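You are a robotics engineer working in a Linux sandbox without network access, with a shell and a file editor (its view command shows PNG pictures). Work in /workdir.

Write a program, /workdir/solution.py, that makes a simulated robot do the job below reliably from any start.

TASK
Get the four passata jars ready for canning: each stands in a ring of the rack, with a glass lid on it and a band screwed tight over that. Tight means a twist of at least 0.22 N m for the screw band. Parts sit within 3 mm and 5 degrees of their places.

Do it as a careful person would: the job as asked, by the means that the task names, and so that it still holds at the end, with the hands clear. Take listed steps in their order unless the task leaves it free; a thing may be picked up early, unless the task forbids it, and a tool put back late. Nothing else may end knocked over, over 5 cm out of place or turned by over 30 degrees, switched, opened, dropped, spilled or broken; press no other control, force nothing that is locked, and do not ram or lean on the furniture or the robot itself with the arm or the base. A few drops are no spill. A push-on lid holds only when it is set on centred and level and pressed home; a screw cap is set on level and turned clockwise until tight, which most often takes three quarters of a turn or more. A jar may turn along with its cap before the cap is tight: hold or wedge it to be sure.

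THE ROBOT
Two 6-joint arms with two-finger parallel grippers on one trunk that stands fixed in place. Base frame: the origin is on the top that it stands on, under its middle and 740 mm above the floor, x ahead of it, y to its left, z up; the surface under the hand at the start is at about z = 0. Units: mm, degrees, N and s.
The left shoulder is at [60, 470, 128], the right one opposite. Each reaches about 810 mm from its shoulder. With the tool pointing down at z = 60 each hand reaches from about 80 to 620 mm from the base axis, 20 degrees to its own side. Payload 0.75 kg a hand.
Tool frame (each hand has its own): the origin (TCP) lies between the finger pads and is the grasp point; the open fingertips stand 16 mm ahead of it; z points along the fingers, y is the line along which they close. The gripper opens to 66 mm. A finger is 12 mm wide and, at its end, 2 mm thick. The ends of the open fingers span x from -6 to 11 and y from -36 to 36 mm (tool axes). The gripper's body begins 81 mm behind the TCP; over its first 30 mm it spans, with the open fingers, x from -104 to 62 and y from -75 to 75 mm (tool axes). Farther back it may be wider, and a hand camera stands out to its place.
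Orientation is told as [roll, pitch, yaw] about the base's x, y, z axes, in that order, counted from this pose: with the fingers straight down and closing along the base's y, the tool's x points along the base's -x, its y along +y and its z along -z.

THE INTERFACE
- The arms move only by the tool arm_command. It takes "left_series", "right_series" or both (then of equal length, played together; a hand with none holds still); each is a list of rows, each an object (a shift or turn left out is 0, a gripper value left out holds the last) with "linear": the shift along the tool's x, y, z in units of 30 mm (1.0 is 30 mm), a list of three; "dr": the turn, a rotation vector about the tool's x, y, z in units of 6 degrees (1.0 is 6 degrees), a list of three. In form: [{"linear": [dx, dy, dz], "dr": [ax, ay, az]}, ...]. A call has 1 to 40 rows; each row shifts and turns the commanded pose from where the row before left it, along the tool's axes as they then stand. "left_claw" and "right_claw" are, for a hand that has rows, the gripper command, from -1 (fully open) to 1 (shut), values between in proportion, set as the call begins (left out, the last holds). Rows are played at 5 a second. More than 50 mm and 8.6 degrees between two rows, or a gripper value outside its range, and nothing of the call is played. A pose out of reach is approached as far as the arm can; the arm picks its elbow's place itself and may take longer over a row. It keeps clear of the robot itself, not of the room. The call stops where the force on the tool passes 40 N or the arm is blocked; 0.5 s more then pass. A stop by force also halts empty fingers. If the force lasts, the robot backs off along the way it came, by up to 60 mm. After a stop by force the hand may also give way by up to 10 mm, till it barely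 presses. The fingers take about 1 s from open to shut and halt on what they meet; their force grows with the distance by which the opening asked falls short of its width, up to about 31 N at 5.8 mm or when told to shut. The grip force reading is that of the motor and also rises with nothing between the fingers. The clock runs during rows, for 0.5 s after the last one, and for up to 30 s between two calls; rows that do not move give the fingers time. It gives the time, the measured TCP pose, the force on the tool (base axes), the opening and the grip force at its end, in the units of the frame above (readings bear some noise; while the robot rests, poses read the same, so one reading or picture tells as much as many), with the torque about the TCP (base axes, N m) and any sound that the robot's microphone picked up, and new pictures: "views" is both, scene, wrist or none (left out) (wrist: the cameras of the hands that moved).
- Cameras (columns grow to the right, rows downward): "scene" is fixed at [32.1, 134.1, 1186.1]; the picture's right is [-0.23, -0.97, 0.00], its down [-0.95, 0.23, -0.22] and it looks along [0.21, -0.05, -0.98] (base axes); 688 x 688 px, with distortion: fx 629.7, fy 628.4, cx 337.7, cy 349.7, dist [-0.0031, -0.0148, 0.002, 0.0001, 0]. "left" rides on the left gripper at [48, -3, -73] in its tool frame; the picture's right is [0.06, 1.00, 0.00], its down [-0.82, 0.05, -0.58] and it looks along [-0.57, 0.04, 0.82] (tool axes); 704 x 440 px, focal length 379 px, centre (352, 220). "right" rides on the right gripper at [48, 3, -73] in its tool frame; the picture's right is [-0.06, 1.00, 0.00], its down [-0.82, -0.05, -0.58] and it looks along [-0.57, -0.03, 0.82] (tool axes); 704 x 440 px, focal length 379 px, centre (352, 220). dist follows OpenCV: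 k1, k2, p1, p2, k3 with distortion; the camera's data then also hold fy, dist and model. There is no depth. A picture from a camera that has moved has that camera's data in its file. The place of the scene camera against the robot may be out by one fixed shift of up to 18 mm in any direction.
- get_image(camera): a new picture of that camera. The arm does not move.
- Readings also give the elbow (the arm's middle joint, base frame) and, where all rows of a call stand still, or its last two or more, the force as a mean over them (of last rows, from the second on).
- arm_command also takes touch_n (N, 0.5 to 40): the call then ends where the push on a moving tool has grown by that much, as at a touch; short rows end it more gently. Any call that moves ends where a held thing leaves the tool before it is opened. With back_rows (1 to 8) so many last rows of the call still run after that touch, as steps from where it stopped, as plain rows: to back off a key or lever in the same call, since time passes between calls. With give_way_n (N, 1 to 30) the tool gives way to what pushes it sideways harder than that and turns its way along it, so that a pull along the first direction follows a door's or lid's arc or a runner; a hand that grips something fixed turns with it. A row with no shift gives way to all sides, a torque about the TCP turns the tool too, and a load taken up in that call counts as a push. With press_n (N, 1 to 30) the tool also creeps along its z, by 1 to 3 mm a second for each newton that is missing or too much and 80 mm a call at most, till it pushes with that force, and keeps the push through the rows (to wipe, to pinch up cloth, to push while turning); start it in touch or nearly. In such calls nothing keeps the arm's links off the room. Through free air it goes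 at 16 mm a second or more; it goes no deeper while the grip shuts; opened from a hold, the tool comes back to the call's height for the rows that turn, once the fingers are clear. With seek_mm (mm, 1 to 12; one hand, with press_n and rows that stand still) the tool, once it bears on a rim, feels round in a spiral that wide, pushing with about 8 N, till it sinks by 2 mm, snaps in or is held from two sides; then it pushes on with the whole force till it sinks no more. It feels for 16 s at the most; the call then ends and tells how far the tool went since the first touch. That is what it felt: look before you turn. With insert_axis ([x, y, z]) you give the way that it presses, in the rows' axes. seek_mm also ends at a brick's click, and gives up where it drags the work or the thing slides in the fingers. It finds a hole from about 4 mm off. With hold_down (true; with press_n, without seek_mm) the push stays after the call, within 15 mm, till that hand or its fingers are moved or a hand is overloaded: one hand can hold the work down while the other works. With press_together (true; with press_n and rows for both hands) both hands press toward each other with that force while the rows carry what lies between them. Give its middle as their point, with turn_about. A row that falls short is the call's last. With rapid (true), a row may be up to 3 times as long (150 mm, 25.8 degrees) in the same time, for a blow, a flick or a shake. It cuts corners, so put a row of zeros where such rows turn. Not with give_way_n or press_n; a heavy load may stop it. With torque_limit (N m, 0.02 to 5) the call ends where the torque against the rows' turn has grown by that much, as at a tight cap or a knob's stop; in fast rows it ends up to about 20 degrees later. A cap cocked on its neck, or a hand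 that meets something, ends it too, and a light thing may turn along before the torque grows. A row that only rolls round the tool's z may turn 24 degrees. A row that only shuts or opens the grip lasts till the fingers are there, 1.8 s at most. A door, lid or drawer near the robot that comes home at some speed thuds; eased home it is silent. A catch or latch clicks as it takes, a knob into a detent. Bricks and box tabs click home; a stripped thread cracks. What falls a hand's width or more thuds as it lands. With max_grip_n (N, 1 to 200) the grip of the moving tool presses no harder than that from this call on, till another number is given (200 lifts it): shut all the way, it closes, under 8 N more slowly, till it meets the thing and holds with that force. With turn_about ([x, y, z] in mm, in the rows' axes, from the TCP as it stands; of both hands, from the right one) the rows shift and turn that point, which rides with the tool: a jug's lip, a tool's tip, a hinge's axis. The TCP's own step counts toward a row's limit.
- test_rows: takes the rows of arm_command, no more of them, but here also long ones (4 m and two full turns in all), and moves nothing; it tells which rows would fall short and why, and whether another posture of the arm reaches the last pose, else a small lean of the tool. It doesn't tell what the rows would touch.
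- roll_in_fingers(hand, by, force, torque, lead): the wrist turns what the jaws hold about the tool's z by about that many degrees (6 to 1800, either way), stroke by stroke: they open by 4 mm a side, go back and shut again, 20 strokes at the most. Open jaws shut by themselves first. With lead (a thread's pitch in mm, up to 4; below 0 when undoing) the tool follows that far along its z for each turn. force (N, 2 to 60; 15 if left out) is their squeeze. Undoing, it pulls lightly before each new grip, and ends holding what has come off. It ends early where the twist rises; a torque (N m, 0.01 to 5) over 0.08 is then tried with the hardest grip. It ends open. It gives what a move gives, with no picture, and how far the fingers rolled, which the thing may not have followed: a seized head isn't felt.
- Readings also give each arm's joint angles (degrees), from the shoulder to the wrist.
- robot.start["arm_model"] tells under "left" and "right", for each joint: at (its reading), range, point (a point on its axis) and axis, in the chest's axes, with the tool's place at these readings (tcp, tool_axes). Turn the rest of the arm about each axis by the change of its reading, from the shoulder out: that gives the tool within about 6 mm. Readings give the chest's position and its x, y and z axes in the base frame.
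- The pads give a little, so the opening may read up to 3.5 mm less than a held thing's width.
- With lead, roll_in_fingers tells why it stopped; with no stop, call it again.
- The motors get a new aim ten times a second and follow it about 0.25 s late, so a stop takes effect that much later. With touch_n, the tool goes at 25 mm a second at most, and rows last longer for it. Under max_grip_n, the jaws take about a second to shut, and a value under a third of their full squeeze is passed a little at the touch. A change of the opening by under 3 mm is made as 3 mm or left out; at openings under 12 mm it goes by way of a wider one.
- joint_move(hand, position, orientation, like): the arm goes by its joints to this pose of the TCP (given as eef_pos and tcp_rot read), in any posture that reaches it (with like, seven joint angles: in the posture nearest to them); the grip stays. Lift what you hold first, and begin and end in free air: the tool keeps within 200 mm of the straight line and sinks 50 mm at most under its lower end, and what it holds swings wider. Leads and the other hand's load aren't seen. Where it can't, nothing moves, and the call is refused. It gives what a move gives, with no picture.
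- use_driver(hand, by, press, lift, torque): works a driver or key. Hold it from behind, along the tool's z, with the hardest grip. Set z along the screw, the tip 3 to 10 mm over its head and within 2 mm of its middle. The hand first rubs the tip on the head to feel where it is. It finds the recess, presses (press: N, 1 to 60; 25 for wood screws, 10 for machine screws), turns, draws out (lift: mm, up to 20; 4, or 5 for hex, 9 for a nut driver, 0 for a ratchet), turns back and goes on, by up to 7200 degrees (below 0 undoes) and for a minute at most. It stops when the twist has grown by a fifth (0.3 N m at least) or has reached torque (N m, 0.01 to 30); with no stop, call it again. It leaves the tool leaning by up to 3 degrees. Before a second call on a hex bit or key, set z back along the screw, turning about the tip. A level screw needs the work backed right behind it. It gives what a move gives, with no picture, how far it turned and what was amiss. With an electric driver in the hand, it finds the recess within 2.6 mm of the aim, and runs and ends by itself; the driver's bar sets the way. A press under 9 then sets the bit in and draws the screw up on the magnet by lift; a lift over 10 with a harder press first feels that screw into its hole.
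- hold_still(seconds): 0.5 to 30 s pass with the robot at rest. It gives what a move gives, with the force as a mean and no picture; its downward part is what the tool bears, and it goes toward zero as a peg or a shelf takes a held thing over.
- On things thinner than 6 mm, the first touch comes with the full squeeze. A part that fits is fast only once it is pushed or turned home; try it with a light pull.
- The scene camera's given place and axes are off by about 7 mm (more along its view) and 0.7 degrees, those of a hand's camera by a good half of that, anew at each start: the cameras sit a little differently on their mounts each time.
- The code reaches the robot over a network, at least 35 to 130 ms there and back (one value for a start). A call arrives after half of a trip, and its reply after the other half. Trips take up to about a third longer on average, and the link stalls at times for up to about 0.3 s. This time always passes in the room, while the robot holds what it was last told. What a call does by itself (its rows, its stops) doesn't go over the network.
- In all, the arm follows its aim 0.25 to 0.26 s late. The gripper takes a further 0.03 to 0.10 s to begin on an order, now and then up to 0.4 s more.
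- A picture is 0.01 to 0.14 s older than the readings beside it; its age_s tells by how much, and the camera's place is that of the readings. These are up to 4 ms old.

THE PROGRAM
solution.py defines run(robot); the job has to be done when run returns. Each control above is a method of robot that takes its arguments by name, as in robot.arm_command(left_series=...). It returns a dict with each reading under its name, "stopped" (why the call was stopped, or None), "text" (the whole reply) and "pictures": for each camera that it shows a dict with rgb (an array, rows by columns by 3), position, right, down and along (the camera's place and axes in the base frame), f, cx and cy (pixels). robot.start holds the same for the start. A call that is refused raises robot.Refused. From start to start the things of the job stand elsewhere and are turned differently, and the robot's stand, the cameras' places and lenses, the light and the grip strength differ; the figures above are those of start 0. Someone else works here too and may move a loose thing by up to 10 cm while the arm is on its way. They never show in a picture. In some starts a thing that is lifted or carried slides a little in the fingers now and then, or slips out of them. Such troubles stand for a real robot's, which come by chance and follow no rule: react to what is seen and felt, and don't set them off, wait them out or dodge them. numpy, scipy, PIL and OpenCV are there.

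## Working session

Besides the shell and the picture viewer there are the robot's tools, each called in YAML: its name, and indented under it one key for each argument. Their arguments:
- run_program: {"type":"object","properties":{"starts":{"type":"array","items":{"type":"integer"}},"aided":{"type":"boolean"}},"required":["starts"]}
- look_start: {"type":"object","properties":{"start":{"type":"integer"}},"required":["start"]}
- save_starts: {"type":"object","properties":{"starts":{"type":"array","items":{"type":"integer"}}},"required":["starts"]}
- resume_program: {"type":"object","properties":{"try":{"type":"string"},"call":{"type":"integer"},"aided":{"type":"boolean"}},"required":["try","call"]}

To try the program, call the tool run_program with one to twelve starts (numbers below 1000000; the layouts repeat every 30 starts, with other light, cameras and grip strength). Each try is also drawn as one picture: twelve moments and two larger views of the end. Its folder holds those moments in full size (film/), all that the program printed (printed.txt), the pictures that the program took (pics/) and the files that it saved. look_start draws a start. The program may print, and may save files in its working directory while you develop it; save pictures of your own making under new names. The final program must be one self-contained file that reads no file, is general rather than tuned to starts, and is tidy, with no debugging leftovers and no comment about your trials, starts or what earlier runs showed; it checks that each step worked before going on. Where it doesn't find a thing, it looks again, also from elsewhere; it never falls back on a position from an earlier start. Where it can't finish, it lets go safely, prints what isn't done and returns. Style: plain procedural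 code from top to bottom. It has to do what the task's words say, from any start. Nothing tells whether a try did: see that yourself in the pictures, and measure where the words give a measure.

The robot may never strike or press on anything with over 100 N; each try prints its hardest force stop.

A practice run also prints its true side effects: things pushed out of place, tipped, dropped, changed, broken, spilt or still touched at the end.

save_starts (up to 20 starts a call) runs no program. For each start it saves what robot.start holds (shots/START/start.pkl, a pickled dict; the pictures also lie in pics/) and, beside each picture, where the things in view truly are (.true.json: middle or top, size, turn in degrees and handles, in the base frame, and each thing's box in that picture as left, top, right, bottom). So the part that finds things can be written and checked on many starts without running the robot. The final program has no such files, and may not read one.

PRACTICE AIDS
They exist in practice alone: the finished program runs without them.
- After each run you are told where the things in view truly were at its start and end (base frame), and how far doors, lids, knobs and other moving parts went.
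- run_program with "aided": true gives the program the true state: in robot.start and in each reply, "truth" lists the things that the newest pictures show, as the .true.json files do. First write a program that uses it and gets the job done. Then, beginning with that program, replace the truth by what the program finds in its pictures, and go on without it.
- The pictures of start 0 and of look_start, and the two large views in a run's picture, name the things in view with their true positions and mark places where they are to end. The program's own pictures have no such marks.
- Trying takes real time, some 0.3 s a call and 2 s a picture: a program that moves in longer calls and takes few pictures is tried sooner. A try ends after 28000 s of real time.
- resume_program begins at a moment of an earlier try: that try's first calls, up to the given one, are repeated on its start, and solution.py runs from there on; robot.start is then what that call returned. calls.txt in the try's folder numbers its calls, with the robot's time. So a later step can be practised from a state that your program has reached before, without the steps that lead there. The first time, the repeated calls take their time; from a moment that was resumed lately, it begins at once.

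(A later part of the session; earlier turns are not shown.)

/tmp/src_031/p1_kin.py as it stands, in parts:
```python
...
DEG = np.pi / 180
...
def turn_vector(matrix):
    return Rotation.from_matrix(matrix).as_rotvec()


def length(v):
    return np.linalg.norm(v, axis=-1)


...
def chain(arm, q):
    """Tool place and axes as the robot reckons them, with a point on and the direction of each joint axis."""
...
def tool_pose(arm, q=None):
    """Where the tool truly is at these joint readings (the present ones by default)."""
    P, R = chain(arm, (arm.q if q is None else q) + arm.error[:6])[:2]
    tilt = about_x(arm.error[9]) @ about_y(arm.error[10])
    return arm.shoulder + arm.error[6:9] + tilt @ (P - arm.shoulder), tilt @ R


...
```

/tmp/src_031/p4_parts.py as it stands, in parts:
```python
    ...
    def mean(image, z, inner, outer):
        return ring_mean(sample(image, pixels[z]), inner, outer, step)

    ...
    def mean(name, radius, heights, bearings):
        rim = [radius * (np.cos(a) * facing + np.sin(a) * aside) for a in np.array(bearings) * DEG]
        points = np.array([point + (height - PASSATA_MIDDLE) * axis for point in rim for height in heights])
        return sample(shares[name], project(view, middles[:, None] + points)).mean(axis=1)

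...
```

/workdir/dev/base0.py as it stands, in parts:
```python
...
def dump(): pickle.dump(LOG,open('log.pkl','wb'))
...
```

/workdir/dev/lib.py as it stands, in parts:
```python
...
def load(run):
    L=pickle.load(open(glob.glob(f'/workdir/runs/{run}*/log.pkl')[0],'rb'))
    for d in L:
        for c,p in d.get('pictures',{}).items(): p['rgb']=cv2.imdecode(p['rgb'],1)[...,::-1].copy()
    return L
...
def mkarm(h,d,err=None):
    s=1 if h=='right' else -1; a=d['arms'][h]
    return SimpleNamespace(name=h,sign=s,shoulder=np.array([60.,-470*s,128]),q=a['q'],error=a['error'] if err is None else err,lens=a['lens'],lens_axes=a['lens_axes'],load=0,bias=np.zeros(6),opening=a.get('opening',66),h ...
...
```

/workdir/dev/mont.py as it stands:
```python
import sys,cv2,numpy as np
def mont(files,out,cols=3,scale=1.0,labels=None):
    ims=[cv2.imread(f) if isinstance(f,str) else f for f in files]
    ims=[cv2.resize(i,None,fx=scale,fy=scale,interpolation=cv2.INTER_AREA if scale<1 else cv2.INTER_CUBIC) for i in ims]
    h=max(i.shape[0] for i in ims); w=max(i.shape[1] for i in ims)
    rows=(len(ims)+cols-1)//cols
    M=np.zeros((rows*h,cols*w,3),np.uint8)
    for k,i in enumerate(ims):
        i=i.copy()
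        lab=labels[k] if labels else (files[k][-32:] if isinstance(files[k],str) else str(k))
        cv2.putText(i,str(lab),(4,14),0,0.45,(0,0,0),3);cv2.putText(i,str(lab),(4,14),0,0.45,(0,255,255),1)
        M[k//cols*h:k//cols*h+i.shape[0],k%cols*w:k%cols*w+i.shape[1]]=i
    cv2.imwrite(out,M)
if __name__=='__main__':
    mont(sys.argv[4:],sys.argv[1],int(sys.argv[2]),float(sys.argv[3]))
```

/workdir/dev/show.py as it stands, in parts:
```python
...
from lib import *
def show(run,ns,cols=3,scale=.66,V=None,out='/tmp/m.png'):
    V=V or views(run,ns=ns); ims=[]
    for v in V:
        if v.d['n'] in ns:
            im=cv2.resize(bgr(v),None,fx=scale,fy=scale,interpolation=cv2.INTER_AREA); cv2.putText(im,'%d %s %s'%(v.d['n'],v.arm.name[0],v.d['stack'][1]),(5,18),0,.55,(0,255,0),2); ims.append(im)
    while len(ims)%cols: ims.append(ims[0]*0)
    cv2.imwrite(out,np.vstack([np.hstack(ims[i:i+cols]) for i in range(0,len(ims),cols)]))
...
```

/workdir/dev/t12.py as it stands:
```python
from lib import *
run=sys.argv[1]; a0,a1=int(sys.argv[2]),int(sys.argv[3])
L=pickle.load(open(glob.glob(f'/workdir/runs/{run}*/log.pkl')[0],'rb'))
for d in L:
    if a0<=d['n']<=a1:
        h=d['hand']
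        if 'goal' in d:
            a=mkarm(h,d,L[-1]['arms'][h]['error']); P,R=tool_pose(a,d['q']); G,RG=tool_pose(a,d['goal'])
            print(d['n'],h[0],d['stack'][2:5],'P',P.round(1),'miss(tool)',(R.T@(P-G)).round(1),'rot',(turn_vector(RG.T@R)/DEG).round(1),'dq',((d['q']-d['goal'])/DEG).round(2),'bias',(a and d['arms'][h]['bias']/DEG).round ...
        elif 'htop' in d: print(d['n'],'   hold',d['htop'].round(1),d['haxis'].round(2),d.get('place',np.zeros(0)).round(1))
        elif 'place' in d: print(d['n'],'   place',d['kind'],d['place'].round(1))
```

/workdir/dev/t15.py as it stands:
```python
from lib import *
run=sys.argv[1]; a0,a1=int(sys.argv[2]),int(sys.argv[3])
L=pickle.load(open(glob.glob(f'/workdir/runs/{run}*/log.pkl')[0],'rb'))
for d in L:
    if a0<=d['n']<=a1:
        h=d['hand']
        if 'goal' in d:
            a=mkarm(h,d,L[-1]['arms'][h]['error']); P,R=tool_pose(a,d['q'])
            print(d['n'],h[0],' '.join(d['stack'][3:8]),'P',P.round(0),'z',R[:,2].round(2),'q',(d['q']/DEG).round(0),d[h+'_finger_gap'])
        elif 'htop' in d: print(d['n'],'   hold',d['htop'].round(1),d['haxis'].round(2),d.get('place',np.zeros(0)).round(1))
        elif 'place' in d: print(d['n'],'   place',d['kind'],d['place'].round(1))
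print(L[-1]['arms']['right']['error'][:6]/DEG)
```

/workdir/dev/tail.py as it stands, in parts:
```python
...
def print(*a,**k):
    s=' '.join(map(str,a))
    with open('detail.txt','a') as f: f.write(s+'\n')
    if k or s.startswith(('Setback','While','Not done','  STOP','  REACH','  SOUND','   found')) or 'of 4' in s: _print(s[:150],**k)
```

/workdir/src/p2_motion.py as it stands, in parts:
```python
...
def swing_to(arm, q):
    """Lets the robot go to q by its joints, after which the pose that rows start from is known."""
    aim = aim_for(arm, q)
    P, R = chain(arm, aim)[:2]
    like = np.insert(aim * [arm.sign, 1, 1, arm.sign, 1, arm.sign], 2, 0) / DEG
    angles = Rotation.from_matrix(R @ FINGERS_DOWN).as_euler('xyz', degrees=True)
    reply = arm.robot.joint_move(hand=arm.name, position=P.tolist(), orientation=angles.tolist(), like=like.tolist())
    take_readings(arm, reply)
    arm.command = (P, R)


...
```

```bash
cd /workdir/dev; python3 t15.py 031_start80 708 748 | cut -c1-200; python3 t12.py 031_start82 140 173 | cut -c1-150
```

```text
708 l move travel park approach put_on P [282. 529. 281.] z [ 0.01  0.   -1.  ] q [ 13. -24. 104.   4. 100.  -6.] 65.8
709 r move travel go_to approach put_on P [ 190. -440.   65.] z [-0.27 -0.06 -0.96] q [ 14. -22. 147.   0.  70.   0.] 65.8
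710    place lid [ 182.  -443.1   16.7]
711 r move step_to grip put_on advance P [ 187. -441.   34.] z [-0.27 -0.06 -0.96] q [ 14. -17. 151.   0.  62.  -0.] 65.8
712    place lid [ 182.  -443.2   16.5]
713 r move step_to settle grip put_on P [ 186. -442.   22.] z [-0.27 -0.07 -0.96] q [ 14. -15. 152.  -0.  58.   1.] 65.8
714 r move step_to settle grip put_on P [ 188. -441.   24.] z [-0.26 -0.06 -0.96] q [ 14. -15. 152.  -0.  58.   1.] 65.8
715 r move step_to settle grip put_on P [ 186. -442.   23.] z [-0.26 -0.06 -0.96] q [ 14. -15. 152.  -0.  58.   1.] 65.8
717 r move lift g put_on advance P [ 187. -442.   47.] z [-0.26 -0.06 -0.96] q [ 14. -20. 150.  -0.  65.   1.] 44.4
718 r move travel go_to look_past sight_jar P [234. -62. 178.] z [-0.05 -0.27 -0.96] q [ 69.  29.  59.  -3. 106. -10.] 44.2
719    hold [ 4.6 -0.1  9.8] [ 0.74  0.   -0.68] [145.9 -52.6  95.6]
722 r move travel go_to look_past put_on_table P [ 281. -350.   70.] z [-0.73 -0.12 -0.68] q [ 22.  20. 108.   9.  98.  10.] 44.2
723    hold [ 4.6  0.1 10. ] [ 0.73  0.   -0.68] []
724 r move travel go_to put_on_table put_back P [ 260. -440.   90.] z [-0.72 -0.12 -0.68] q [  9.  11. 118.  -0.  98.   0.] 44.0
725 r move lower g put_on_table put_back P [ 259. -440.   85.] z [-0.73 -0.12 -0.68] q [  9.  11. 118.  -0.  97.   0.] 44.0
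726 r move step_to lower g put_on_table P [ 260. -439.   67.] z [-0.73 -0.11 -0.68] q [ 10.  14. 119.   0.  94.   0.] 44.0
727    hold [ 4.5 -0.1  9.2] [ 0.73  0.   -0.68] []
728 r move step_to lower g put_on_table P [ 259. -439.   58.] z [-0.72 -0.11 -0.68] q [ 10.  15. 120.   0.  92.   0.] 44.0
729 r move step_to lower g put_on_table P [ 260. -438.   50.] z [-0.72 -0.11 -0.68] q [ 10.  16. 120.   0.  91.   1.] 44.0
730 r move step_to lower g put_on_table P [ 259. -438.   42.] z [-0.73 -0.11 -0.68] q [ 10.  17. 120.   0.  89.   1.] 44.0
731 r lower g put_on_table put_back empty_hand P [ 259. -438.   27.] z [-0.73 -0.11 -0.67] q [ 10.  19. 120.   0.  87.   1.] 44.0
732    hold [ 4.5 -0.1  8.9] [ 0.73  0.   -0.68] []
733 r lower g put_on_table put_back empty_hand P [ 259. -438.   19.] z [-0.73 -0.11 -0.67] q [ 10.  21. 120.   0.  86.   0.] 44.0
734    hold [4.4 0.  8.8] [ 0.72  0.   -0.69] []
735 r move let_go put_on_table put_back empty_hand P [ 259. -438.   19.] z [-0.73 -0.11 -0.67] q [ 10.  21. 120.   0.  86.   0.] 44.0
737 r move let_go put_on_table put_back empty_hand P [ 282. -435.   39.] z [-0.73 -0.11 -0.67] q [ 10.  21. 114.   0.  92.   0.] 66.0
738 r move travel park recover run P [ 282. -530.  281.] z [ 0.01 -0.01 -1.  ] q [-14. -24. 104.  -0.  99.   1.] 66.0
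739 r move travel go_to approach put_on P [ 245. -439.   65.] z [ 0. -0. -1.] q [ 10. -23. 146.   0.  56.   1.] 66.0
740    place lid [ 249.4 -439.7   16.5]
741 r move step_to grip put_on advance P [ 251. -439.   35.] z [-0. -0. -1.] q [ 10. -17. 148.  -0.  48.   1.] 66.0
742    place lid [ 249.6 -439.6   16.3]
743 r move step_to settle grip put_on P [ 251. -438.   22.] z [ 0.  0. -1.] q [ 10. -15. 150.   0.  44.   1.] 66.0
744 r move step_to settle grip put_on P [ 250. -439.   21.] z [ 0.01  0.   -1.  ] q [ 10. -15. 150.  -0.  44.   1.] 66.0
746 r move lift g put_on advance P [ 251. -438.   47.] z [ 0.01  0.01 -1.  ] q [ 10. -20. 148.   0.  51.   1.] 44.0
747 r move travel go_to look_past sight_jar P [ 252. -438.  148.] z [ 0.01  0.   -1.  ] q [ 10. -30. 134.   0.  75.   1.] 8.4
[-0.43  0.23 -0.21  0.08  0.92 -0.39]
140    place lid [  40.6 -289.3   16.3]
141 r ['follow', 'move', 'step_to'] P [  41.7 -290.8   34.9] miss(tool) [ 1.5 -1.   1.4] rot [-0.   0.4  0.2] dq [-0.33  0.22  0.19  0.02 -0.03 -0.19]
142    place lid [  40.9 -289.5   16.2]
143 r ['follow', 'move', 'step_to'] P [  41.8 -288.5   20.2] miss(tool) [ 0.1 -1.   1. ] rot [0.1 0.2 0.1] dq [-0.23  0.33 -0.   -0.12 -0.15 -0.03] bi
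144 r ['follow', 'move', 'step_to'] P [  40.  -286.    23.7] miss(tool) [-2.6  0.5 -2.5] rot [-0.  -0.7 -0.2] dq [ 0.16 -0.49 -0.27  0.01  0.06 -0.02]
145 r ['follow', 'move', 'step_to'] P [  39.7 -287.9   21.5] miss(tool) [-0.7  1.  -0.3] rot [-0.1 -0.  -0.3] dq [ 0.17  0.07 -0.15  0.17  0.06 -0.21]
147 r ['follow', 'move', 'lift'] P [  39.8 -287.    47.7] miss(tool) [-0.8 -0.3 -1.1] rot [ 0.1 -0.4  0.1] dq [-0.01 -0.28 -0.05 -0.09 -0.03  0.16] bi
148 r ['follow', 'move', 'travel'] P [239.5 -32.  172.4] miss(tool) [-0.7  2.1 -0.5] rot [ 0.   0.2 -0.3] dq [ 0.3   0.16 -0.35 -0.07  0.33  0.06] bia
149    hold [1.7 0.4 5.5] [-0.01  0.   -1.  ] [159.1  -5.6  94.5]
150 r ['follow', 'move', 'lower'] P [160.4  -3.5 164.5] miss(tool) [-1.2 -0.4 -1.5] rot [ 0.1 -0.4  0.2] dq [-0.02 -0.04 -0.22 -0.07 -0.1   0.14] bias
151 r ['follow', 'move', 'step_to'] P [159.4  -5.1 143.4] miss(tool) [0.6 0.2 0.6] rot [-0.1  0.1  0.1] dq [-0.03 -0.06  0.21  0.13 -0.07  0.07] bias 
152    hold [2.1 0.4 5.3] [-0.01 -0.   -1.  ] []
153 r ['follow', 'move', 'step_to'] P [159.9  -4.3 135.6] miss(tool) [ 0.2 -0.1  1.2] rot [-0.  -0.  -0.1] dq [-0.02 -0.    0.23  0.01 -0.23 -0.11] bi
154 r ['follow', 'move', 'step_to'] P [160.   -3.9 130.6] miss(tool) [-0.3 -0.1 -0.8] rot [ 0.   0.2 -0. ] dq [ 0.01  0.21 -0.48 -0.04  0.52 -0.02] bi
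155 r ['follow', 'move', 'step_to'] P [160.5  -3.2 123.2] miss(tool) [-1.1 -0.5 -0.4] rot [ 0.1 -0.1  0. ] dq [-0.02  0.18 -0.36 -0.08  0.13  0.02] bi
156 r ['follow', 'lower', 'g'] P [159.5  -5.4 112.1] miss(tool) [1.3 0.1 0.7] rot [-0.2  0.1  0.2] dq [-0.06 -0.17  0.41  0.16 -0.17  0.1 ] bias [-0.1
157    hold [1.8 0.3 5.5] [-0.01 -0.   -1.  ] []
158 r ['follow', 'lower', 'g'] P [159.4  -4.2 111.3] miss(tool) [ 0.   0.3 -8.5] rot [-0.  -0.8  0. ] dq [ 0.02 -0.94 -0.15  0.02  0.34  0.06] bias [-
159    hold [ 6.9 -0.1  3.7] [ 0.19 -0.   -0.98] []
160 r ['follow', 'move', 'lift'] P [159.3  -4.4 154.2] miss(tool) [0.2 0.1 2.2] rot [-0.1  0.3  0.3] dq [-0.01  0.26  0.02  0.06  0.07  0.24] bias [-0
161 r ['follow', 'move', 'travel'] P [241.5 -16.5 174.1] miss(tool) [-1.   2.2 -2.1] rot [-0.1 -0.2  0.2] dq [ 0.2   0.18 -0.7   0.19  0.32  0.42] bia
162    hold [1.7 0.4 5.5] [-0.02  0.   -1.  ] [159.7  -5.8  94.6]
163 r ['follow', 'move', 'lower'] P [159.6  -6.7 160.9] miss(tool) [0.8 0.4 2.2] rot [-0.   0.1  0.1] dq [ 0.03 -0.01  0.45  0.03 -0.29  0.17] bias [-
164 r ['follow', 'move', 'step_to'] P [160.   -6.9 144. ] miss(tool) [ 0.8 -0.1  0.1] rot [ 0.1 -0.  -0.1] dq [ 0.01 -0.17  0.29 -0.06 -0.12 -0.08] bi
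165    hold [2.  0.4 5.3] [-0.01  0.   -1.  ] []
166 r ['follow', 'move', 'step_to'] P [159.4  -6.2 137.7] miss(tool) [ 0.7  0.6 -0.8] rot [-0.2  0.1  0.1] dq [ 0.01 -0.1   0.    0.16  0.19  0.08] bi
167 r ['follow', 'move', 'step_to'] P [159.8  -5.3 129. ] miss(tool) [-0.3  0.4  0.9] rot [0.  0.1 0.1] dq [ 0.07  0.14 -0.06 -0.05 -0.01  0.16] bias 
168 r ['follow', 'move', 'step_to'] P [159.1  -6.6 122.2] miss(tool) [1.1 0.8 0.7] rot [-0.1  0.1 -0.2] dq [ 0.05 -0.13  0.34  0.12 -0.12 -0.13] bias 
169 r ['follow', 'lower', 'g'] P [159.5  -4.5 113. ] miss(tool) [-1.   0.9 -0.1] rot [-0.  -0.1 -0.1] dq [ 0.1   0.11 -0.2   0.02 -0.02  0.01] bias [-
170    hold [1.8 0.4 5.4] [-0.01 -0.   -1.  ] []
171 r ['follow', 'lower', 'g'] P [160.5  -3.7 111.4] miss(tool) [-2.1  0.1 -8.4] rot [ 0.1 -1.  -0.1] dq [ 0.05 -0.67 -0.59 -0.1   0.3   0.02] bias [-
172    hold [1.9 0.4 5.3] [-0.02  0.   -1.  ] []
173 r ['follow', 'move', 'let_go'] P [160.5  -4.  111.5] miss(tool) [ 0.3 -0.1 -0.1] rot [0.  0.1 0. ] dq [-0.01 -0.02  0.   -0.    0.07 -0.  ] bias [
```

```bash
cd /workdir/dev; python3 t12.py 031_start83 565 575 | cut -c1-260;python3 t12.py 031_start83 533 544 | cut -c1-260; python3 t12.py 031_start83 630 643 | cut -c1-260
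```

```text
565 r ['follow', 'move', 'travel'] P [407.1 -14.8  63.1] miss(tool) [4.7 0.4 3. ] rot [0.2 1.  0.1] dq [ 0.1  -0.59  1.7  -0.17 -0.12  0.16] bias [ 0.03 -1.1   1.1  -0.11 -1.1   0.04] [-3.3, -3.4, -0.5]
566    place lid [412.8  -7.7  16.3]
567 r ['follow', 'move', 'step_to'] P [409.8 -10.8  31.5] miss(tool) [4.2 0.6 4.9] rot [ 0.1  1.2 -0.1] dq [ 0.09 -0.01  0.94 -0.11  0.22 -0.03] bias [ 0.03 -1.1   1.1  -0.11 -1.1   0.04] [-3.2, -4.0, -0.8]
568    place lid [412.5  -7.7  15.8]
569 r ['follow', 'move', 'step_to'] P [409.9  -9.5  15.6] miss(tool) [3.9 1.  5.2] rot [-0.   0.8 -0.1] dq [ 0.09 -0.22  1.43  0.03 -0.37  0.02] bias [ 0.09 -1.1   1.1  -0.17 -0.97  0.02] [1.2, 3.5, 4.2]
570 r ['follow', 'move', 'step_to'] P [410.1 -10.8  15.9] miss(tool) [4.7 0.1 5. ] rot [0.2 1.  0. ] dq [ 0.06 -0.4   1.73 -0.16 -0.31  0.09] bias [ 0.14 -1.1   1.1  -0.16 -1.1   0.03] [-2.5, -5.1, -0.4]
571 r ['follow', 'move', 'step_to'] P [411.5  -8.5  15.9] miss(tool) [2.1 0.4 5. ] rot [-0.   0.6 -0.1] dq [ 0.02 -0.06  1.07  0.03 -0.45 -0.03] bias [ 0.18 -1.1   1.1  -0.25 -1.1   0.09] [1.4, 2.2, 0.4]
572 r ['follow', 'move', 'step_to'] P [411.   -9.7  15.8] miss(tool) [3.2 0.  5.1] rot [-0.1  0.8 -0.1] dq [-0.02 -0.21  1.39  0.06 -0.34 -0.08] bias [ 0.19 -1.1   1.1  -0.23 -1.1   0.07] [0.8, 1.2, 1.5]
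573 r ['follow', 'move', 'step_to'] P [410.8 -10.1  15.9] miss(tool) [ 3.6 -0.   5.2] rot [-0.   0.8 -0. ] dq [-0.01 -0.7   2.35  0.01 -0.84 -0.04] bias [ 0.18 -1.1   1.1  -0.2  -1.1   0.02] [1.3, 1.9, 2.8]
574 r ['follow', 'move', 'step_to'] P [409.9 -10.9  15.8] miss(tool) [4.7 0.2 5.4] rot [-0.   0.8  0. ] dq [ 0.01 -1.77  4.5   0.03 -1.88  0.02] bias [ 0.18 -1.1   1.1  -0.19 -1.1  -0.  ] [0.9, 1.3, -0.2]
533 r ['follow', 'move', 'travel'] P [449.2 -10.2  65.9] miss(tool) [-1.5  1.5  0.3] rot [ 0.  -0.2  0.1] dq [-0.1  -0.73  1.48  0.16 -0.61  0.07] bias [ 0.22 -0.51  1.1  -0.23 -0.76  0.13] [2.3, 2.9, 0.8]
534    place lid [452.4  -8.   16.2]
535 r ['follow', 'move', 'step_to'] P [449.6 -10.8  33.8] miss(tool) [-1.2  1.7  2.1] rot [-0.2 -0.2  0.3] dq [-0.08 -0.28  0.95 -0.06 -0.44  0.25] bias [ 0.22 -0.51  1.1  -0.23 -0.76  0.13] [0.7, 1.3, -0.7]
536    place lid [452.4  -7.8  15.9]
537 r ['follow', 'move', 'step_to'] P [448.6 -11.8  17.3] miss(tool) [-2.8  2.4  4.1] rot [-0.3 -0.7  0. ] dq [-0.11 -0.05  0.89  0.08 -0.09 -0.02] bias [ 0.17 -0.68  1.1  -0.26 -1.03  0.28] [2.2, 2.5, -0.7]
538 r ['follow', 'move', 'step_to'] P [447.7 -12.8  20.3] miss(tool) [-3.7  3.1  1.1] rot [-0.5 -0.7  0. ] dq [-0.06 -0.59  1.37 -0.05  0.1   0.04] bias [ 0.11 -0.7   1.1  -0.22 -1.08  0.26] [-3.6, -4.4, -1.7]
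539 r ['follow', 'move', 'step_to'] P [449.1 -10.7  16.7] miss(tool) [-2.   1.5  4.9] rot [-0.3 -0.5 -0.2] dq [-0.07  0.15  0.65  0.02 -0.19 -0.21] bias [ 0.07 -1.06  1.1  -0.25 -1.02  0.28] [1.9, 1.5, -0.5]
540 r ['follow', 'move', 'step_to'] P [447.2 -12.3  17.7] miss(tool) [-4.2  2.4  3.7] rot [-0.5 -0.7  0. ] dq [-0.   -0.63  1.97 -0.02 -0.47  0.1 ] bias [ 0.03 -0.97  1.1  -0.24 -1.1   0.16] [-3.5, -5.0, -0.7]
541 r ['follow', 'move', 'step_to'] P [448.2 -10.2  18.9] miss(tool) [-2.4  0.8  2.7] rot [-0.4 -0.9 -0.4] dq [-0.01  0.57 -0.62  0.14  0.99 -0.4 ] bias [ 0.03 -1.1   1.1  -0.25 -1.1   0.22] [-3.7, -5.4, 0.9]
542 r ['follow', 'move', 'step_to'] P [447.7 -10.8  17.5] miss(tool) [-3.1  1.1  4.1] rot [-0.3 -0.6  0. ] dq [ 0.04 -0.46  1.7   0.01 -0.55  0.16] bias [ 0.03 -0.76  0.73 -0.16 -0.51 -0.02] [-2.9, -5.3, 0.4]
543 r ['follow', 'move', 'step_to'] P [447.5 -11.5  19.1] miss(tool) [-3.4  1.7  2.6] rot [-0.3 -0.3 -0. ] dq [ 0.04 -1.83  4.14 -0.08 -1.88  0.19] bias [ 0.05 -1.03  1.1  -0.16 -0.84  0.08] [-3.7, -4.6, 0.5]
630 r ['follow', 'move', 'travel'] P [405.4 -12.8  59.2] miss(tool) [2.4 2.5 6.9] rot [-0.1  1.   0. ] dq [0.2  0.43 0.5  0.14 0.09 0.25] bias [ 0.03 -1.1   1.1  -0.32 -1.1  -0.09] [-1.7, -1.6, -0.4]
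631    place lid [412.8  -7.6  16.1]
632 r ['follow', 'move', 'step_to'] P [411.1  -8.8  29.2] miss(tool) [1.9 0.7 6.9] rot [0.1 1.  0.1] dq [ 0.09  0.71 -0.06 -0.07  0.3   0.16] bias [ 0.03 -1.1   1.1  -0.32 -1.1  -0.09] [2.3, 3.6, 0.4]
633    place lid [412.6  -7.8  16. ]
634 r ['follow', 'move', 'step_to'] P [411.4  -6.8  20.2] miss(tool) [0.9 1.5 0.7] rot [-0.2  0.2  0. ] dq [ 0.07 -0.07  0.27  0.23  0.    0.1 ] bias [ 0.08 -0.67  1.06 -0.36 -0.92  0.01] [0.4, 0.9, 0.3]
635 r ['follow', 'move', 'step_to'] P [413.4  -8.2  16.6] miss(tool) [ 0.8 -0.9  4.4] rot [ 0.1  0.3 -0. ] dq [-0.06  0.27  0.32 -0.06 -0.27 -0.07] bias [ 0.13 -0.71  1.1  -0.23 -0.92  0.07] [2.2, 2.7, 0.3]
636 r ['follow', 'move', 'step_to'] P [411.9  -9.7  19. ] miss(tool) [ 2.9 -0.6  2. ] rot [0.  0.7 0. ] dq [-0.06 -0.13  0.63 -0.02  0.22 -0.05] bias [ 0.09 -0.55  1.1  -0.26 -1.08  0.03] [-2.1, -2.7, -1.0]
637 r ['follow', 'move', 'step_to'] P [413.   -8.2  22.9] miss(tool) [ 1.1 -0.6 -1.9] rot [ 0.  0. -0.] dq [-0.06 -0.46  0.53 -0.01 -0.02 -0.09] bias [ 0.05 -0.63  1.1  -0.27 -0.95  0.  ] [-4.6, -5.2, -1.2]
638 r ['follow', 'move', 'step_to'] P [411.8  -8.7  17.5] miss(tool) [2.1 0.1 3.6] rot [0.1 0.6 0. ] dq [ 0.04 -0.01  0.7  -0.09 -0.12  0.09] bias [ 0.02 -0.91  1.1  -0.28 -0.96 -0.05] [0.4, 0.0, -0.3]
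639 r ['follow', 'move', 'step_to'] P [410.5  -9.2  21.1] miss(tool) [3.4 0.7 0.1] rot [-0.2  0.5  0. ] dq [ 0.01 -0.76  1.49  0.17 -0.2   0.03] bias [ 0.04 -0.91  1.1  -0.33 -1.03 -0.  ] [-2.8, -5.8, -0.4]
640 r ['follow', 'move', 'step_to'] P [410.7  -9.1  17.8] miss(tool) [3.1 0.7 3.4] rot [-0.   0.9 -0.1] dq [ 0.05  0.07  0.5   0.04  0.37 -0.03] bias [ 0.05 -1.1   1.1  -0.23 -1.1   0.02] [-4.8, -5.0, -0.1]
642 r ['follow', 'move', 'lift'] P [406.9 -14.   26.6] miss(tool) [ 4.6 -0.  16.8] rot [-0.   1.9  0. ] dq [ 0.   -0.07  3.36  0.01 -1.42  0.01] bias [ 0.08 -1.06  1.1  -0.2  -0.88 -0.  ] [-1.4, 0.5, -1.6]
643 r ['follow', 'move', 'travel'] P [341.4 -78.5 164. ] miss(tool) [ 0.4 -1.4  8.4] rot [-0.3  1.  -0. ] dq [-0.24  0.64  0.6   0.14 -0.23 -0.23] bias [ 0.08 -1.06  1.1  -0.2  -0.88 -0.  ] [0.9, 1.4, -0.2]
```

```bash
cd /workdir/dev; cat > t16.py <<'E'
from lib import *
rows=[];sett=[]
for f in sorted(glob.glob('/workdir/runs/027*/log.pkl')+glob.glob('/workdir/runs/03*/log.pkl')):
    L=pickle.load(open(f,'rb')); cur=[]
    for d in L:
        if 'goal' in d and 'step_to' in d['stack']:
            h=d['hand']; a=mkarm(h,d,L[-1]['arms'][h]['error']); P,R=tool_pose(a,d['q']); G,RG=tool_pose(a,d['goal'])
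            out=(P-a.shoulder)*[1,1,0]; out/=length(out)
            rows.append((d['goal'][2]/DEG,(P-G)@out,(P-G)[2],*((d['q']-d['goal'])/DEG)[[1,2,4]],*(d['arms'][h]['bias']/DEG)[[1,2,4]]))
        if 'goal' in d and 'settle' in d['stack']:
            cur.append((d['goal'][2]/DEG,length(P-G),RG,R,d['n']))
        elif cur:
            sett.append((cur[0][0],len(cur),cur[-1][1],length(turn_vector(cur[0][2].T@cur[-1][3]))/DEG)); 
            if len(cur)>=6: print(f.split('/')[-2],cur[0][4],np.round(sett[-1],1))
            cur=[]
A=np.array(rows);S=np.array(sett)
pickle.dump((A,S),open('/tmp/as.pkl','wb'))
for lo,hi in ((20,33),(33,36),(36,39),(39,42),(42,46),(46,50),(50,60),(60,80),(80,120),(120,150),(150,175)):
    m=(A[:,0]>=lo)&(A[:,0]<hi); s=(S[:,0]>=lo)&(S[:,0]<hi)
    if m.any(): print(lo,hi,m.sum(),A[m,1:].mean(0).round(2),'sd',A[m,1:3].std(0).round(2),'| settle',s.sum(),S[s,1:].mean(0).round(2) if s.any() else '',S[s,1:].max(0).round(1) if s.any() else '')
E
python3 t16.py
```

```text
027_start46 476 [50.7  7.   0.9  0.5]
030_start68 946 [80.6  6.   1.3  0.2]
030_start70 800 [78.6  6.   2.4  2.6]
031_start76 501 [40.8  6.   1.6  0.4]
031_start78 214 [79.2  6.   0.8  0.3]
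031_start83 423 [64.   7.   7.9  5. ]
031_start83 537 [40.1  7.   4.6  5.2]
031_start83 569 [38.3  6.   7.2  4.9]
031_start83 609 [38.1  6.   4.4  4.8]
031_start83 634 [38.3  7.   4.6  3.3]
031_start83 736 [49.8  7.   8.5  6.9]
031_start83 911 [59.4  7.   3.8  5.7]
20 33 17 [-3.13 -2.72 -0.57  1.65 -0.45 -0.89  0.92 -0.89] sd [1.81 2.39] | settle 0  
33 36 20 [-1.53 -1.95 -0.08  0.54 -0.11 -0.31  0.36 -0.41] sd [2.2  3.92] | settle 1 [4.   1.24 0.63] [4.  1.2 0.6]
36 39 28 [-1.33 -1.91  0.    0.36 -0.03 -0.44  0.57 -0.51] sd [1.98 3.26] | settle 8 [4.62 3.39 2.28] [7.  7.2 4.9]
39 42 23 [ 0.11 -0.91  0.05  0.09 -0.07 -0.01  0.01 -0.01] sd [1.58 4.  ] | settle 5 [4.4  2.08 1.52] [7.  4.6 5.2]
42 46 53 [-0.05 -0.85  0.08  0.03  0.02  0.17 -0.01  0.02] sd [1.29 3.14] | settle 7 [2.14 0.98 0.29] [3.  1.8 0.6]
46 50 85 [-0.01 -0.51  0.03  0.03 -0.01  0.21 -0.01  0.03] sd [1.16 2.97] | settle 6 [4.   2.11 1.38] [7.  8.5 6.9]
50 60 387 [-0.02 -1.18  0.11  0.04 -0.01  0.23  0.04 -0.03] sd [1.07 2.94] | settle 32 [2.31 1.11 0.55] [7.  3.8 5.7]
60 80 3558 [-0.07  0.01 -0.01  0.02  0.    0.07  0.06  0.03] sd [1.06 1.68] | settle 511 [2.14 1.06 0.32] [7.  7.9 5. ]
80 120 2161 [ 0.   -0.    0.    0.    0.    0.08  0.06  0.03] sd [1.04 1.33] | settle 585 [1.89 0.92 0.32] [6.  2.2 1.2]
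120 150 832 [ 0.07  0.18  0.01 -0.02 -0.01  0.15  0.04  0.01] sd [1.18 1.24] | settle 290 [1.8  0.97 0.32] [5.  2.2 1.1]
150 175 79 [ 0.5   0.26  0.01 -0.07 -0.01  0.26 -0.01  0.  ] sd [1.35 1.07] | settle 24 [2.42 0.91 0.49] [4.  1.6 1.2]
```

```bash
cd /workdir/dev; python3 t12.py 031_start83 415 431 | cut -c1-260; echo; python3 t12.py 031_start83 728 744 | cut -c1-260; echo;  python3 t12.py 031_start83 903 919 | cut -c1-260; python3 t15.py 031_start83 423 423;python3 t15.py 031_start83 736 736; python3 t15.py 031_start83 911 911; python3 t12.py 030_start70 796 807 | cut -c1-260
```

```text
415    place band [154.8  -2.5 103.2]
416 r ['follow', 'move', 'travel'] P [157.5  -0.6 148.9] miss(tool) [-2.7  0.2  4.3] rot [-0.4 -0.4 -0.2] dq [ 0.21 -0.02  0.86 -0.05 -0.31  0.02] bias [ 0.25 -0.15  0.72 -0.25 -0.5   0.17] [0.5, 0.2, -0.2]
417    place band [155.1  -2.2 103.5]
418 r ['follow', 'move', 'step_to'] P [155.9  -4.2 120. ] miss(tool) [-0.6  2.   3.5] rot [-0.2 -0.3  0.1] dq [-0.15 -0.01  0.7   0.03 -0.38 -0.02] bias [ 0.25 -0.15  0.72 -0.25 -0.5   0.17] [0.4, 1.7, 0.1]
419    place band [155.   -2.4 102.9]
420 r ['follow', 'move', 'step_to'] P [154.2  -2.7 102.1] miss(tool) [ 0.2 -0.2 -1.1] rot [0.1 0.  0. ] dq [-0.04 -0.07 -0.11  0.09  0.07 -0.04] bias [ 0.16 -0.16  1.1  -0.24 -0.72  0.16] [0.8, 2.3, 0.2]
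422 r ['follow', 'move', 'lift'] P [154.1  -3.6 181.3] miss(tool) [-0.6  0.5  5.9] rot [-0.1 -0.2 -0. ] dq [ 0.01 -0.05  1.19 -0.   -0.94  0.  ] bias [ 0.14 -0.2   1.03 -0.18 -0.68  0.14] [2.0, 2.7, -2.4]
423 r ['follow', 'move', 'step_to'] P [153.4  -5.  183.1] miss(tool) [-1.8  1.   4. ] rot [-0.4 -0.4 -0.1] dq [ 0.07 -0.04  0.83 -0.07 -0.21  0.01] bias [ 0.14 -0.2   1.03 -0.18 -0.68  0.14] [-1.2, -0.8, -4.2]
424 r ['follow', 'move', 'step_to'] P [153.7  -5.6 187.8] miss(tool) [-2.   1.8 -0.7] rot [-0.  -0.2 -0.1] dq [-0.05 -0.48  0.64  0.1   0.02 -0.12] bias [ 0.18 -0.22  1.1  -0.22 -0.81  0.14] [-0.6, -3.3, -5.2]
425 r ['follow', 'move', 'step_to'] P [154.3  -4.6 184. ] miss(tool) [-0.8  1.3  3.2] rot [-0.3 -0.2  0. ] dq [-0.   -0.12  0.79 -0.12 -0.35 -0.  ] bias [ 0.15 -0.51  1.1  -0.16 -0.8   0.07] [0.8, 1.4, -3.2]
426 r ['follow', 'move', 'step_to'] P [153.6  -5.9 183.8] miss(tool) [-2.2  1.9  3.4] rot [-0.6 -0.6 -0.1] dq [ 0.01 -0.07  0.75 -0.05  0.12 -0.04] bias [ 0.15 -0.59  1.1  -0.23 -1.    0.07] [-0.4, 0.0, -4.0]
427 r ['follow', 'move', 'step_to'] P [153.5  -7.3 183.1] miss(tool) [-3.1  2.8  4.2] rot [-0.6 -0.7  0. ] dq [-0.01 -0.26  1.21 -0.01  0.04  0.01] bias [ 0.15 -0.63  1.1  -0.26 -0.93  0.04] [-0.2, -1.5, -4.2]
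428 r ['follow', 'move', 'step_to'] P [153.3  -7.  181.9] miss(tool) [-2.9  2.4  5.5] rot [-0.6 -0.7 -0.1] dq [ 0.03 -0.28  1.49 -0.06 -0.29 -0.02] bias [ 0.15 -0.78  1.1  -0.27 -0.91  0.05] [-0.4, -3.5, -5.6]
429 r ['follow', 'move', 'step_to'] P [153.   -7.4 180.6] miss(tool) [-3.3  2.3  6.9] rot [-0.8 -0.9 -0. ] dq [ 0.06 -0.21  1.64 -0.05 -0.27  0.04] bias [ 0.17 -0.95  1.1  -0.31 -1.09  0.03] [-0.2, -3.5, -4.5]
431 l ['follow', 'move', 'travel'] P [ 96.3 137.8 112. ] miss(tool) [ 1.7  1.9 -2.7] rot [-0.1  0.5 -0.1] dq [-0.19  0.05  0.58 -0.32 -0.02 -0.52] bias [ 0.03  0.09  0.02 -0.07  0.06  0.13] [1.6, 0.2, -2.2]

728 r ['follow', 'move', 'step_to'] P [261.8 -41.3 121.6] miss(tool) [-1.3  2.2  1.8] rot [-0.3 -0.5  0.1] dq [-0.13 -0.    0.35  0.06  0.25 -0.05] bias [ 0.05 -0.41  1.1  -0.3  -0.87  0.14] [-0.5, -2.0, 0.2]
729    place band [262.  -38.7 103.1]
730 r ['follow', 'move', 'step_to'] P [262.1 -40.5 100.1] miss(tool) [0.3 1.7 1. ] rot [-0.1 -0.2  0.2] dq [-0.2   0.06  0.11  0.05  0.08 -0.  ] bias [-0.03 -0.41  1.1  -0.26 -0.71  0.11] [-0.1, -1.0, -0.4]
731 r ['follow', 'move', 'step_to'] P [261.8 -40.2 100.2] miss(tool) [0.2 1.3 0.9] rot [ 0.  0. -0.] dq [-0.14 -0.11  0.36  0.01 -0.28 -0.16] bias [-0.15 -0.37  1.1  -0.23 -0.67  0.11] [-1.0, -1.0, 0.0]
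732 r ['follow', 'move', 'step_to'] P [260.5 -39.   98.9] miss(tool) [-0.5 -0.4  2.2] rot [-0.1 -0.1 -0.1] dq [ 0.05  0.16  0.16  0.04 -0.19 -0.05] bias [-0.23 -0.44  1.1  -0.22 -0.83  0.01] [-0.1, 0.1, 0.5]
733 r ['follow', 'move', 'step_to'] P [260.6 -39.9 100.2] miss(tool) [-0.7  0.6  0.9] rot [-0.2 -0.1 -0. ] dq [ 0.06  0.01  0.15 -0.14  0.06  0.07] bias [-0.2  -0.34  1.1  -0.2  -0.95 -0.02] [0.7, 1.6, 0.3]
735 r ['follow', 'move', 'lift'] P [257.9 -43.8 243. ] miss(tool) [-3.7  2.5  2.2] rot [-0.4 -0.6 -0.1] dq [ 0.01 -0.69  1.55  0.12 -0.13 -0.07] bias [-0.16 -0.33  1.1  -0.28 -0.91  0.03] [-2.5, -3.9, -5.1]
736 r ['follow', 'move', 'step_to'] P [257.9 -41.9 243.1] miss(tool) [-2.9  1.1  2.1] rot [-0.3 -0.4 -0.4] dq [ 0.12 -0.47  1.16  0.01 -0.18 -0.27] bias [-0.16 -0.33  1.1  -0.28 -0.91  0.03] [0.5, -0.8, -5.2]
737 r ['follow', 'move', 'step_to'] P [257.8 -43.2 242.7] miss(tool) [-3.5  2.1  2.6] rot [-0.6 -0.8 -0. ] dq [ 0.05 -0.34  1.04  0.07  0.33  0.01] bias [-0.09 -0.61  1.1  -0.28 -1.02 -0.13] [-1.3, -2.4, -5.7]
738 r ['follow', 'move', 'step_to'] P [258.5 -41.5 240.4] miss(tool) [-2.   0.8  4.9] rot [-0.7 -0.8 -0. ] dq [0.09 0.05 0.88 0.02 0.14 0.04] bias [-0.06 -0.82  1.1  -0.23 -0.82 -0.13] [0.2, -1.9, -4.4]
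739 r ['follow', 'move', 'step_to'] P [258.9 -40.9 240.7] miss(tool) [-1.3  0.4  4.6] rot [-0.3 -0.5 -0.1] dq [ 0.02 -0.29  1.38  0.13 -0.55 -0.02] bias [-0.01 -0.79  1.1  -0.23 -0.73 -0.1 ] [-1.1, -1.0, -3.9]
740 r ['follow', 'move', 'step_to'] P [258.9 -41.1 239.1] miss(tool) [-1.2  0.4  6.2] rot [-0.8 -0.9  0. ] dq [ 0.06  0.23  0.87 -0.    0.12  0.05] bias [ 0.   -0.96  1.1  -0.15 -1.06 -0.11] [0.8, -1.3, -4.7]
741 r ['follow', 'move', 'step_to'] P [258.1 -43.1 241.5] miss(tool) [-3.  2.  4.] rot [-0.6 -0.7 -0. ] dq [ 0.06 -0.57  1.77 -0.02 -0.21  0.04] bias [ 0.04 -0.82  1.1  -0.15 -0.99 -0.08] [-2.3, -4.9, -5.7]
742 r ['follow', 'move', 'step_to'] P [258.7 -42.1 237.1] miss(tool) [-1.4  0.9  8.3] rot [-0.9 -1.2 -0.1] dq [ 0.02 -0.07  1.84  0.04 -0.28 -0.05] bias [ 0.08 -1.1   1.1  -0.16 -1.1  -0.06] [-1.6, -2.5, -5.5]
744 l ['follow', 'move', 'travel'] P [154.3  64.3 176.3] miss(tool) [-2.3 -1.6  0.5] rot [ 0.3 -0.5 -0.2] dq [ 0.03 -0.05 -0.14  0.53 -0.17 -0.16] bias [-0.09  0.42  0.18 -0.01  0.03 -0.1 ] [-0.5, -0.1, -0.1]

903 r ['follow', 'move', 'travel'] P [161.2  -9.  153.6] miss(tool) [ 0.1 -0.6 -0.3] rot [ 0.1 -0.  -0. ] dq [ 0.01  0.02 -0.1   0.1  -0.   -0.02] bias [ 0.08 -0.22  0.98 -0.28 -0.59  0.11] [1.1, 0.1, 0.5]
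904    place band [156.8 -13.3 103.6]
905 r ['follow', 'move', 'step_to'] P [156.8 -14.  125. ] miss(tool) [-0.5  0.6 -1.4] rot [0.1 0.  0.3] dq [-0.04 -0.28  0.16  0.05  0.01  0.24] bias [ 0.08 -0.22  0.98 -0.28 -0.59  0.11] [0.3, -0.9, 0.1]
906    place band [156.6 -13.3 103.5]
907 r ['follow', 'move', 'step_to'] P [157.2 -14.8  99.7] miss(tool) [0.5 1.6 1.7] rot [-0.2 -0.1 -0.1] dq [-0.14  0.09  0.19 -0.1  -0.09 -0.26] bias [ 0.05 -0.39  1.08 -0.25 -0.59  0.25] [-0.5, -1.8, -1.1]
908 r ['follow', 'move', 'step_to'] P [155.6 -14.1 100.5] miss(tool) [-0.4  0.   0.9] rot [0. 0. 0.] dq [ 0.03 -0.03  0.23 -0.01 -0.23  0.07] bias [-0.04 -0.33  1.1  -0.31 -0.64  0.1 ] [-0.8, -0.5, -0.6]
910 r ['follow', 'move', 'lift'] P [154.6 -16.9 221.7] miss(tool) [-2.2  1.2  3.5] rot [-0.3 -0.5 -0. ] dq [ 0.03 -0.22  1.01  0.09 -0.2   0.03] bias [-0.02 -0.35  1.1  -0.32 -0.78  0.14] [0.0, -2.9, -5.0]
911 r ['follow', 'move', 'step_to'] P [154.3 -15.8 222. ] miss(tool) [-1.8  0.5  3.2] rot [-0.3 -0.3 -0.1] dq [ 0.09 -0.15  0.84  0.01 -0.26  0.02] bias [-0.02 -0.35  1.1  -0.32 -0.78  0.14] [0.3, -0.7, -4.3]
912 r ['follow', 'move', 'step_to'] P [155.4 -17.  222.2] miss(tool) [-1.7  2.1  3. ] rot [-0.2 -0.5 -0. ] dq [-0.15 -0.36  1.14  0.2  -0.29 -0.13] bias [ 0.04 -0.44  1.1  -0.31 -0.93  0.16] [-0.9, -2.5, -4.8]
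913 r ['follow', 'move', 'step_to'] P [155.7 -16.8 219.4] miss(tool) [-1.2  2.   5.8] rot [-0.9 -0.9  0. ] dq [-0.05  0.26  0.7  -0.09  0.27 -0.05] bias [-0.05 -0.65  1.1  -0.19 -1.1   0.08] [0.4, -1.8, -4.6]
914 r ['follow', 'move', 'step_to'] P [154.3 -16.3 220. ] miss(tool) [-2.   0.7  5.3] rot [-0.5 -0.5 -0.1] dq [ 0.12 -0.18  1.31 -0.07 -0.47  0.03] bias [-0.08 -0.49  1.1  -0.24 -0.94  0.05] [-0.8, -1.3, -4.7]
915 r ['follow', 'move', 'step_to'] P [154.3 -16.8 220.9] miss(tool) [-2.3  1.2  4.4] rot [-0.6 -0.7  0. ] dq [ 0.09 -0.06  0.95 -0.04  0.04  0.09] bias [-0.01 -0.6   1.1  -0.28 -1.1   0.06] [-0.9, -3.2, -5.4]
916 r ['follow', 'move', 'step_to'] P [154.4 -15.6 219.2] miss(tool) [-1.2  0.1  6.1] rot [-0.6 -0.8 -0. ] dq [ 0.07  0.22  0.85  0.05 -0.11  0.03] bias [ 0.04 -0.64  1.1  -0.31 -1.08  0.12] [-0.3, -1.3, -5.7]
917 r ['follow', 'move', 'step_to'] P [155.1 -17.4 223. ] miss(tool) [-2.   2.1  2.4] rot [-0.7 -0.8 -0. ] dq [-0.03 -0.01  0.5  -0.02  0.54 -0.04] bias [ 0.08 -0.51  1.1  -0.28 -1.1   0.14] [0.0, -3.4, -4.8]
919 l ['follow', 'move', 'travel'] P [129.8 132.9 155.1] miss(tool) [-1.1  2.2  0.9] rot [-0.5 -0.1  0. ] dq [ 0.16 -0.26 -0.18 -0.37  0.35  0.07] bias [-0.18  0.05  0.37 -0.    0.05  0.03] [0.7, -0.8, -1.5]
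423 r move step_to settle tighten advance P [153.  -5. 183.] z [-0.   -0.01 -1.  ] q [  79.   24.   65.   -2.   93. -137.] 53.5
[-0.53 -0.06  0.43  2.36 -1.61 -3.07]
736 r move step_to settle tighten advance P [258. -42. 243.] z [-0.01 -0.01 -1.  ] q [  66.   26.   51.   -2.  106. -137.] 53.2
[-0.53 -0.06  0.43  2.36 -1.61 -3.07]
911 r move step_to settle tighten advance P [154. -16. 222.] z [-0.   -0.01 -1.  ] q [  79.   22.   60.   -2.   99. -137.] 53.2
[-0.53 -0.06  0.43  2.36 -1.61 -3.07]
796 r ['follow', 'move', 'travel'] P [160.   -4.  154.7] miss(tool) [-2.3 -1.9  1. ] rot [ 0.1  0.  -0.2] dq [ 0.32 -0.18  0.47  0.05 -0.37  0.12] bias [-0.02 -0.83  1.1   0.17 -0.32 -0.16] [-1.1, -0.9, -0.5]
797    place band [158.   -7.9 106. ]
798 r ['follow', 'move', 'step_to'] P [158.2  -9.9 122.4] miss(tool) [-1.   1.7  3.6] rot [-0.3 -0.5  0.2] dq [-0.13  0.13  0.5   0.11 -0.08  0.02] bias [-0.02 -0.83  1.1   0.17 -0.32 -0.16] [0.6, -0.3, -0.7]
799    place band [158.   -7.9 105.6]
800 r ['follow', 'move', 'step_to'] P [156.3 -11.6 100.8] miss(tool) [-2.6  1.9  2.8] rot [-0.3 -0.6  0. ] dq [-0.04 -0.02  0.58  0.16  0.14 -0.06] bias [-0.1  -0.76  1.1   0.24 -0.37 -0.15] [-0.3, -1.5, -0.7]
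801 r ['follow', 'move', 'step_to'] P [157.  -11.2 102.5] miss(tool) [-1.8  2.   1.1] rot [-0.3 -0.1  0. ] dq [ 0.03 -0.33  0.74 -0.19 -0.18  0.1 ] bias [-0.13 -0.77  1.1   0.33 -0.28 -0.19] [-0.5, -2.9, -0.5]
802 r ['follow', 'move', 'step_to'] P [155.6 -10.4 101. ] miss(tool) [-2.3  0.5  2.6] rot [-0.4 -0.5  0.1] dq [ 0.14  0.12  0.31 -0.02  0.19  0.2 ] bias [-0.11 -0.97  1.1   0.21 -0.39 -0.13] [0.2, -1.6, -0.7]
803 r ['follow', 'move', 'step_to'] P [156.1  -9.  101. ] miss(tool) [-1.1 -0.3  2.5] rot [-0.2 -0.3 -0.4] dq [ 0.1   0.23  0.12  0.03  0.03 -0.28] bias [-0.02 -0.9   1.1   0.2  -0.28 -0.  ] [-0.4, -1.0, -0.6]
804 r ['follow', 'move', 'step_to'] P [156.   -9.5 101.2] miss(tool) [-1.4 -0.   2.4] rot [-0.1 -0.1 -0. ] dq [ 0.12 -0.03  0.51 -0.   -0.34  0.11] bias [ 0.04 -0.76  1.1   0.22 -0.26 -0.17] [0.3, -0.5, -1.0]
805 r ['follow', 'move', 'step_to'] P [155.9 -10.2 102.5] miss(tool) [-2.   0.6  1.1] rot [-0.3 -0.4  0. ] dq [0.1  0.   0.21 0.   0.28 0.11] bias [ 0.11 -0.78  1.1   0.22 -0.47 -0.1 ] [0.2, -1.4, -0.4]
807 r ['follow', 'move', 'screw_down'] P [155.9  -9.3 102.6] miss(tool) [0. 0. 0.] rot [0. 0. 0.] dq [0. 0. 0. 0. 0. 0.] bias [ 0.17 -0.78  1.1   0.22 -0.3  -0.03] [-0.8, 0.1, 5.0]
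```

```bash
cd /workdir/dev; cat > t17.py <<'E'
from lib import *
import matplotlib; matplotlib.use('Agg'); import matplotlib.pyplot as plt
runs=sys.argv[1:]
fig,ax=plt.subplots(len(runs),2,figsize=(15,2.6*len(runs)))
for i,run in enumerate(runs):
    L=pickle.load(open(glob.glob(f'/workdir/runs/{run}*/log.pkl')[0],'rb'))
    for j,h in enumerate(('left','right')):
        X=[];Y=[]
        for d in L:
            if d['call']=='joint_move' and d['hand']==h: ax[i,j].axvline(d['n'],c='k',lw=.4)
            if 'goal' in d and d['hand']==h and any(s in d['stack'][:5] for s in ('step_to','travel')):
                a=mkarm(h,d); b=d['arms'][h]['bias']
                X.append(d['n']); Y.append(chain(a,d['q'])[0]-chain(a,d['goal']-b)[0])
        ax[i,j].plot(X,Y,'.',ms=3); ax[i,j].set_title(run+h,fontsize=8); ax[i,j].set_ylim(-18,18); ax[i,j].grid()
plt.tight_layout(); plt.savefig('/tmp/m.png',dpi=80)
E
python3 t17.py 031_start83 030_start70 031_start72 031_start78 030_start68
```

```text
Traceback (most recent call last):
  File "/workdir/dev/t17.py", line 2, in <module>
    import matplotlib; matplotlib.use('Agg'); import matplotlib.pyplot as plt
    ^^^^^^^^^^^^^^^^^
ModuleNotFoundError: No module named 'matplotlib'
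```

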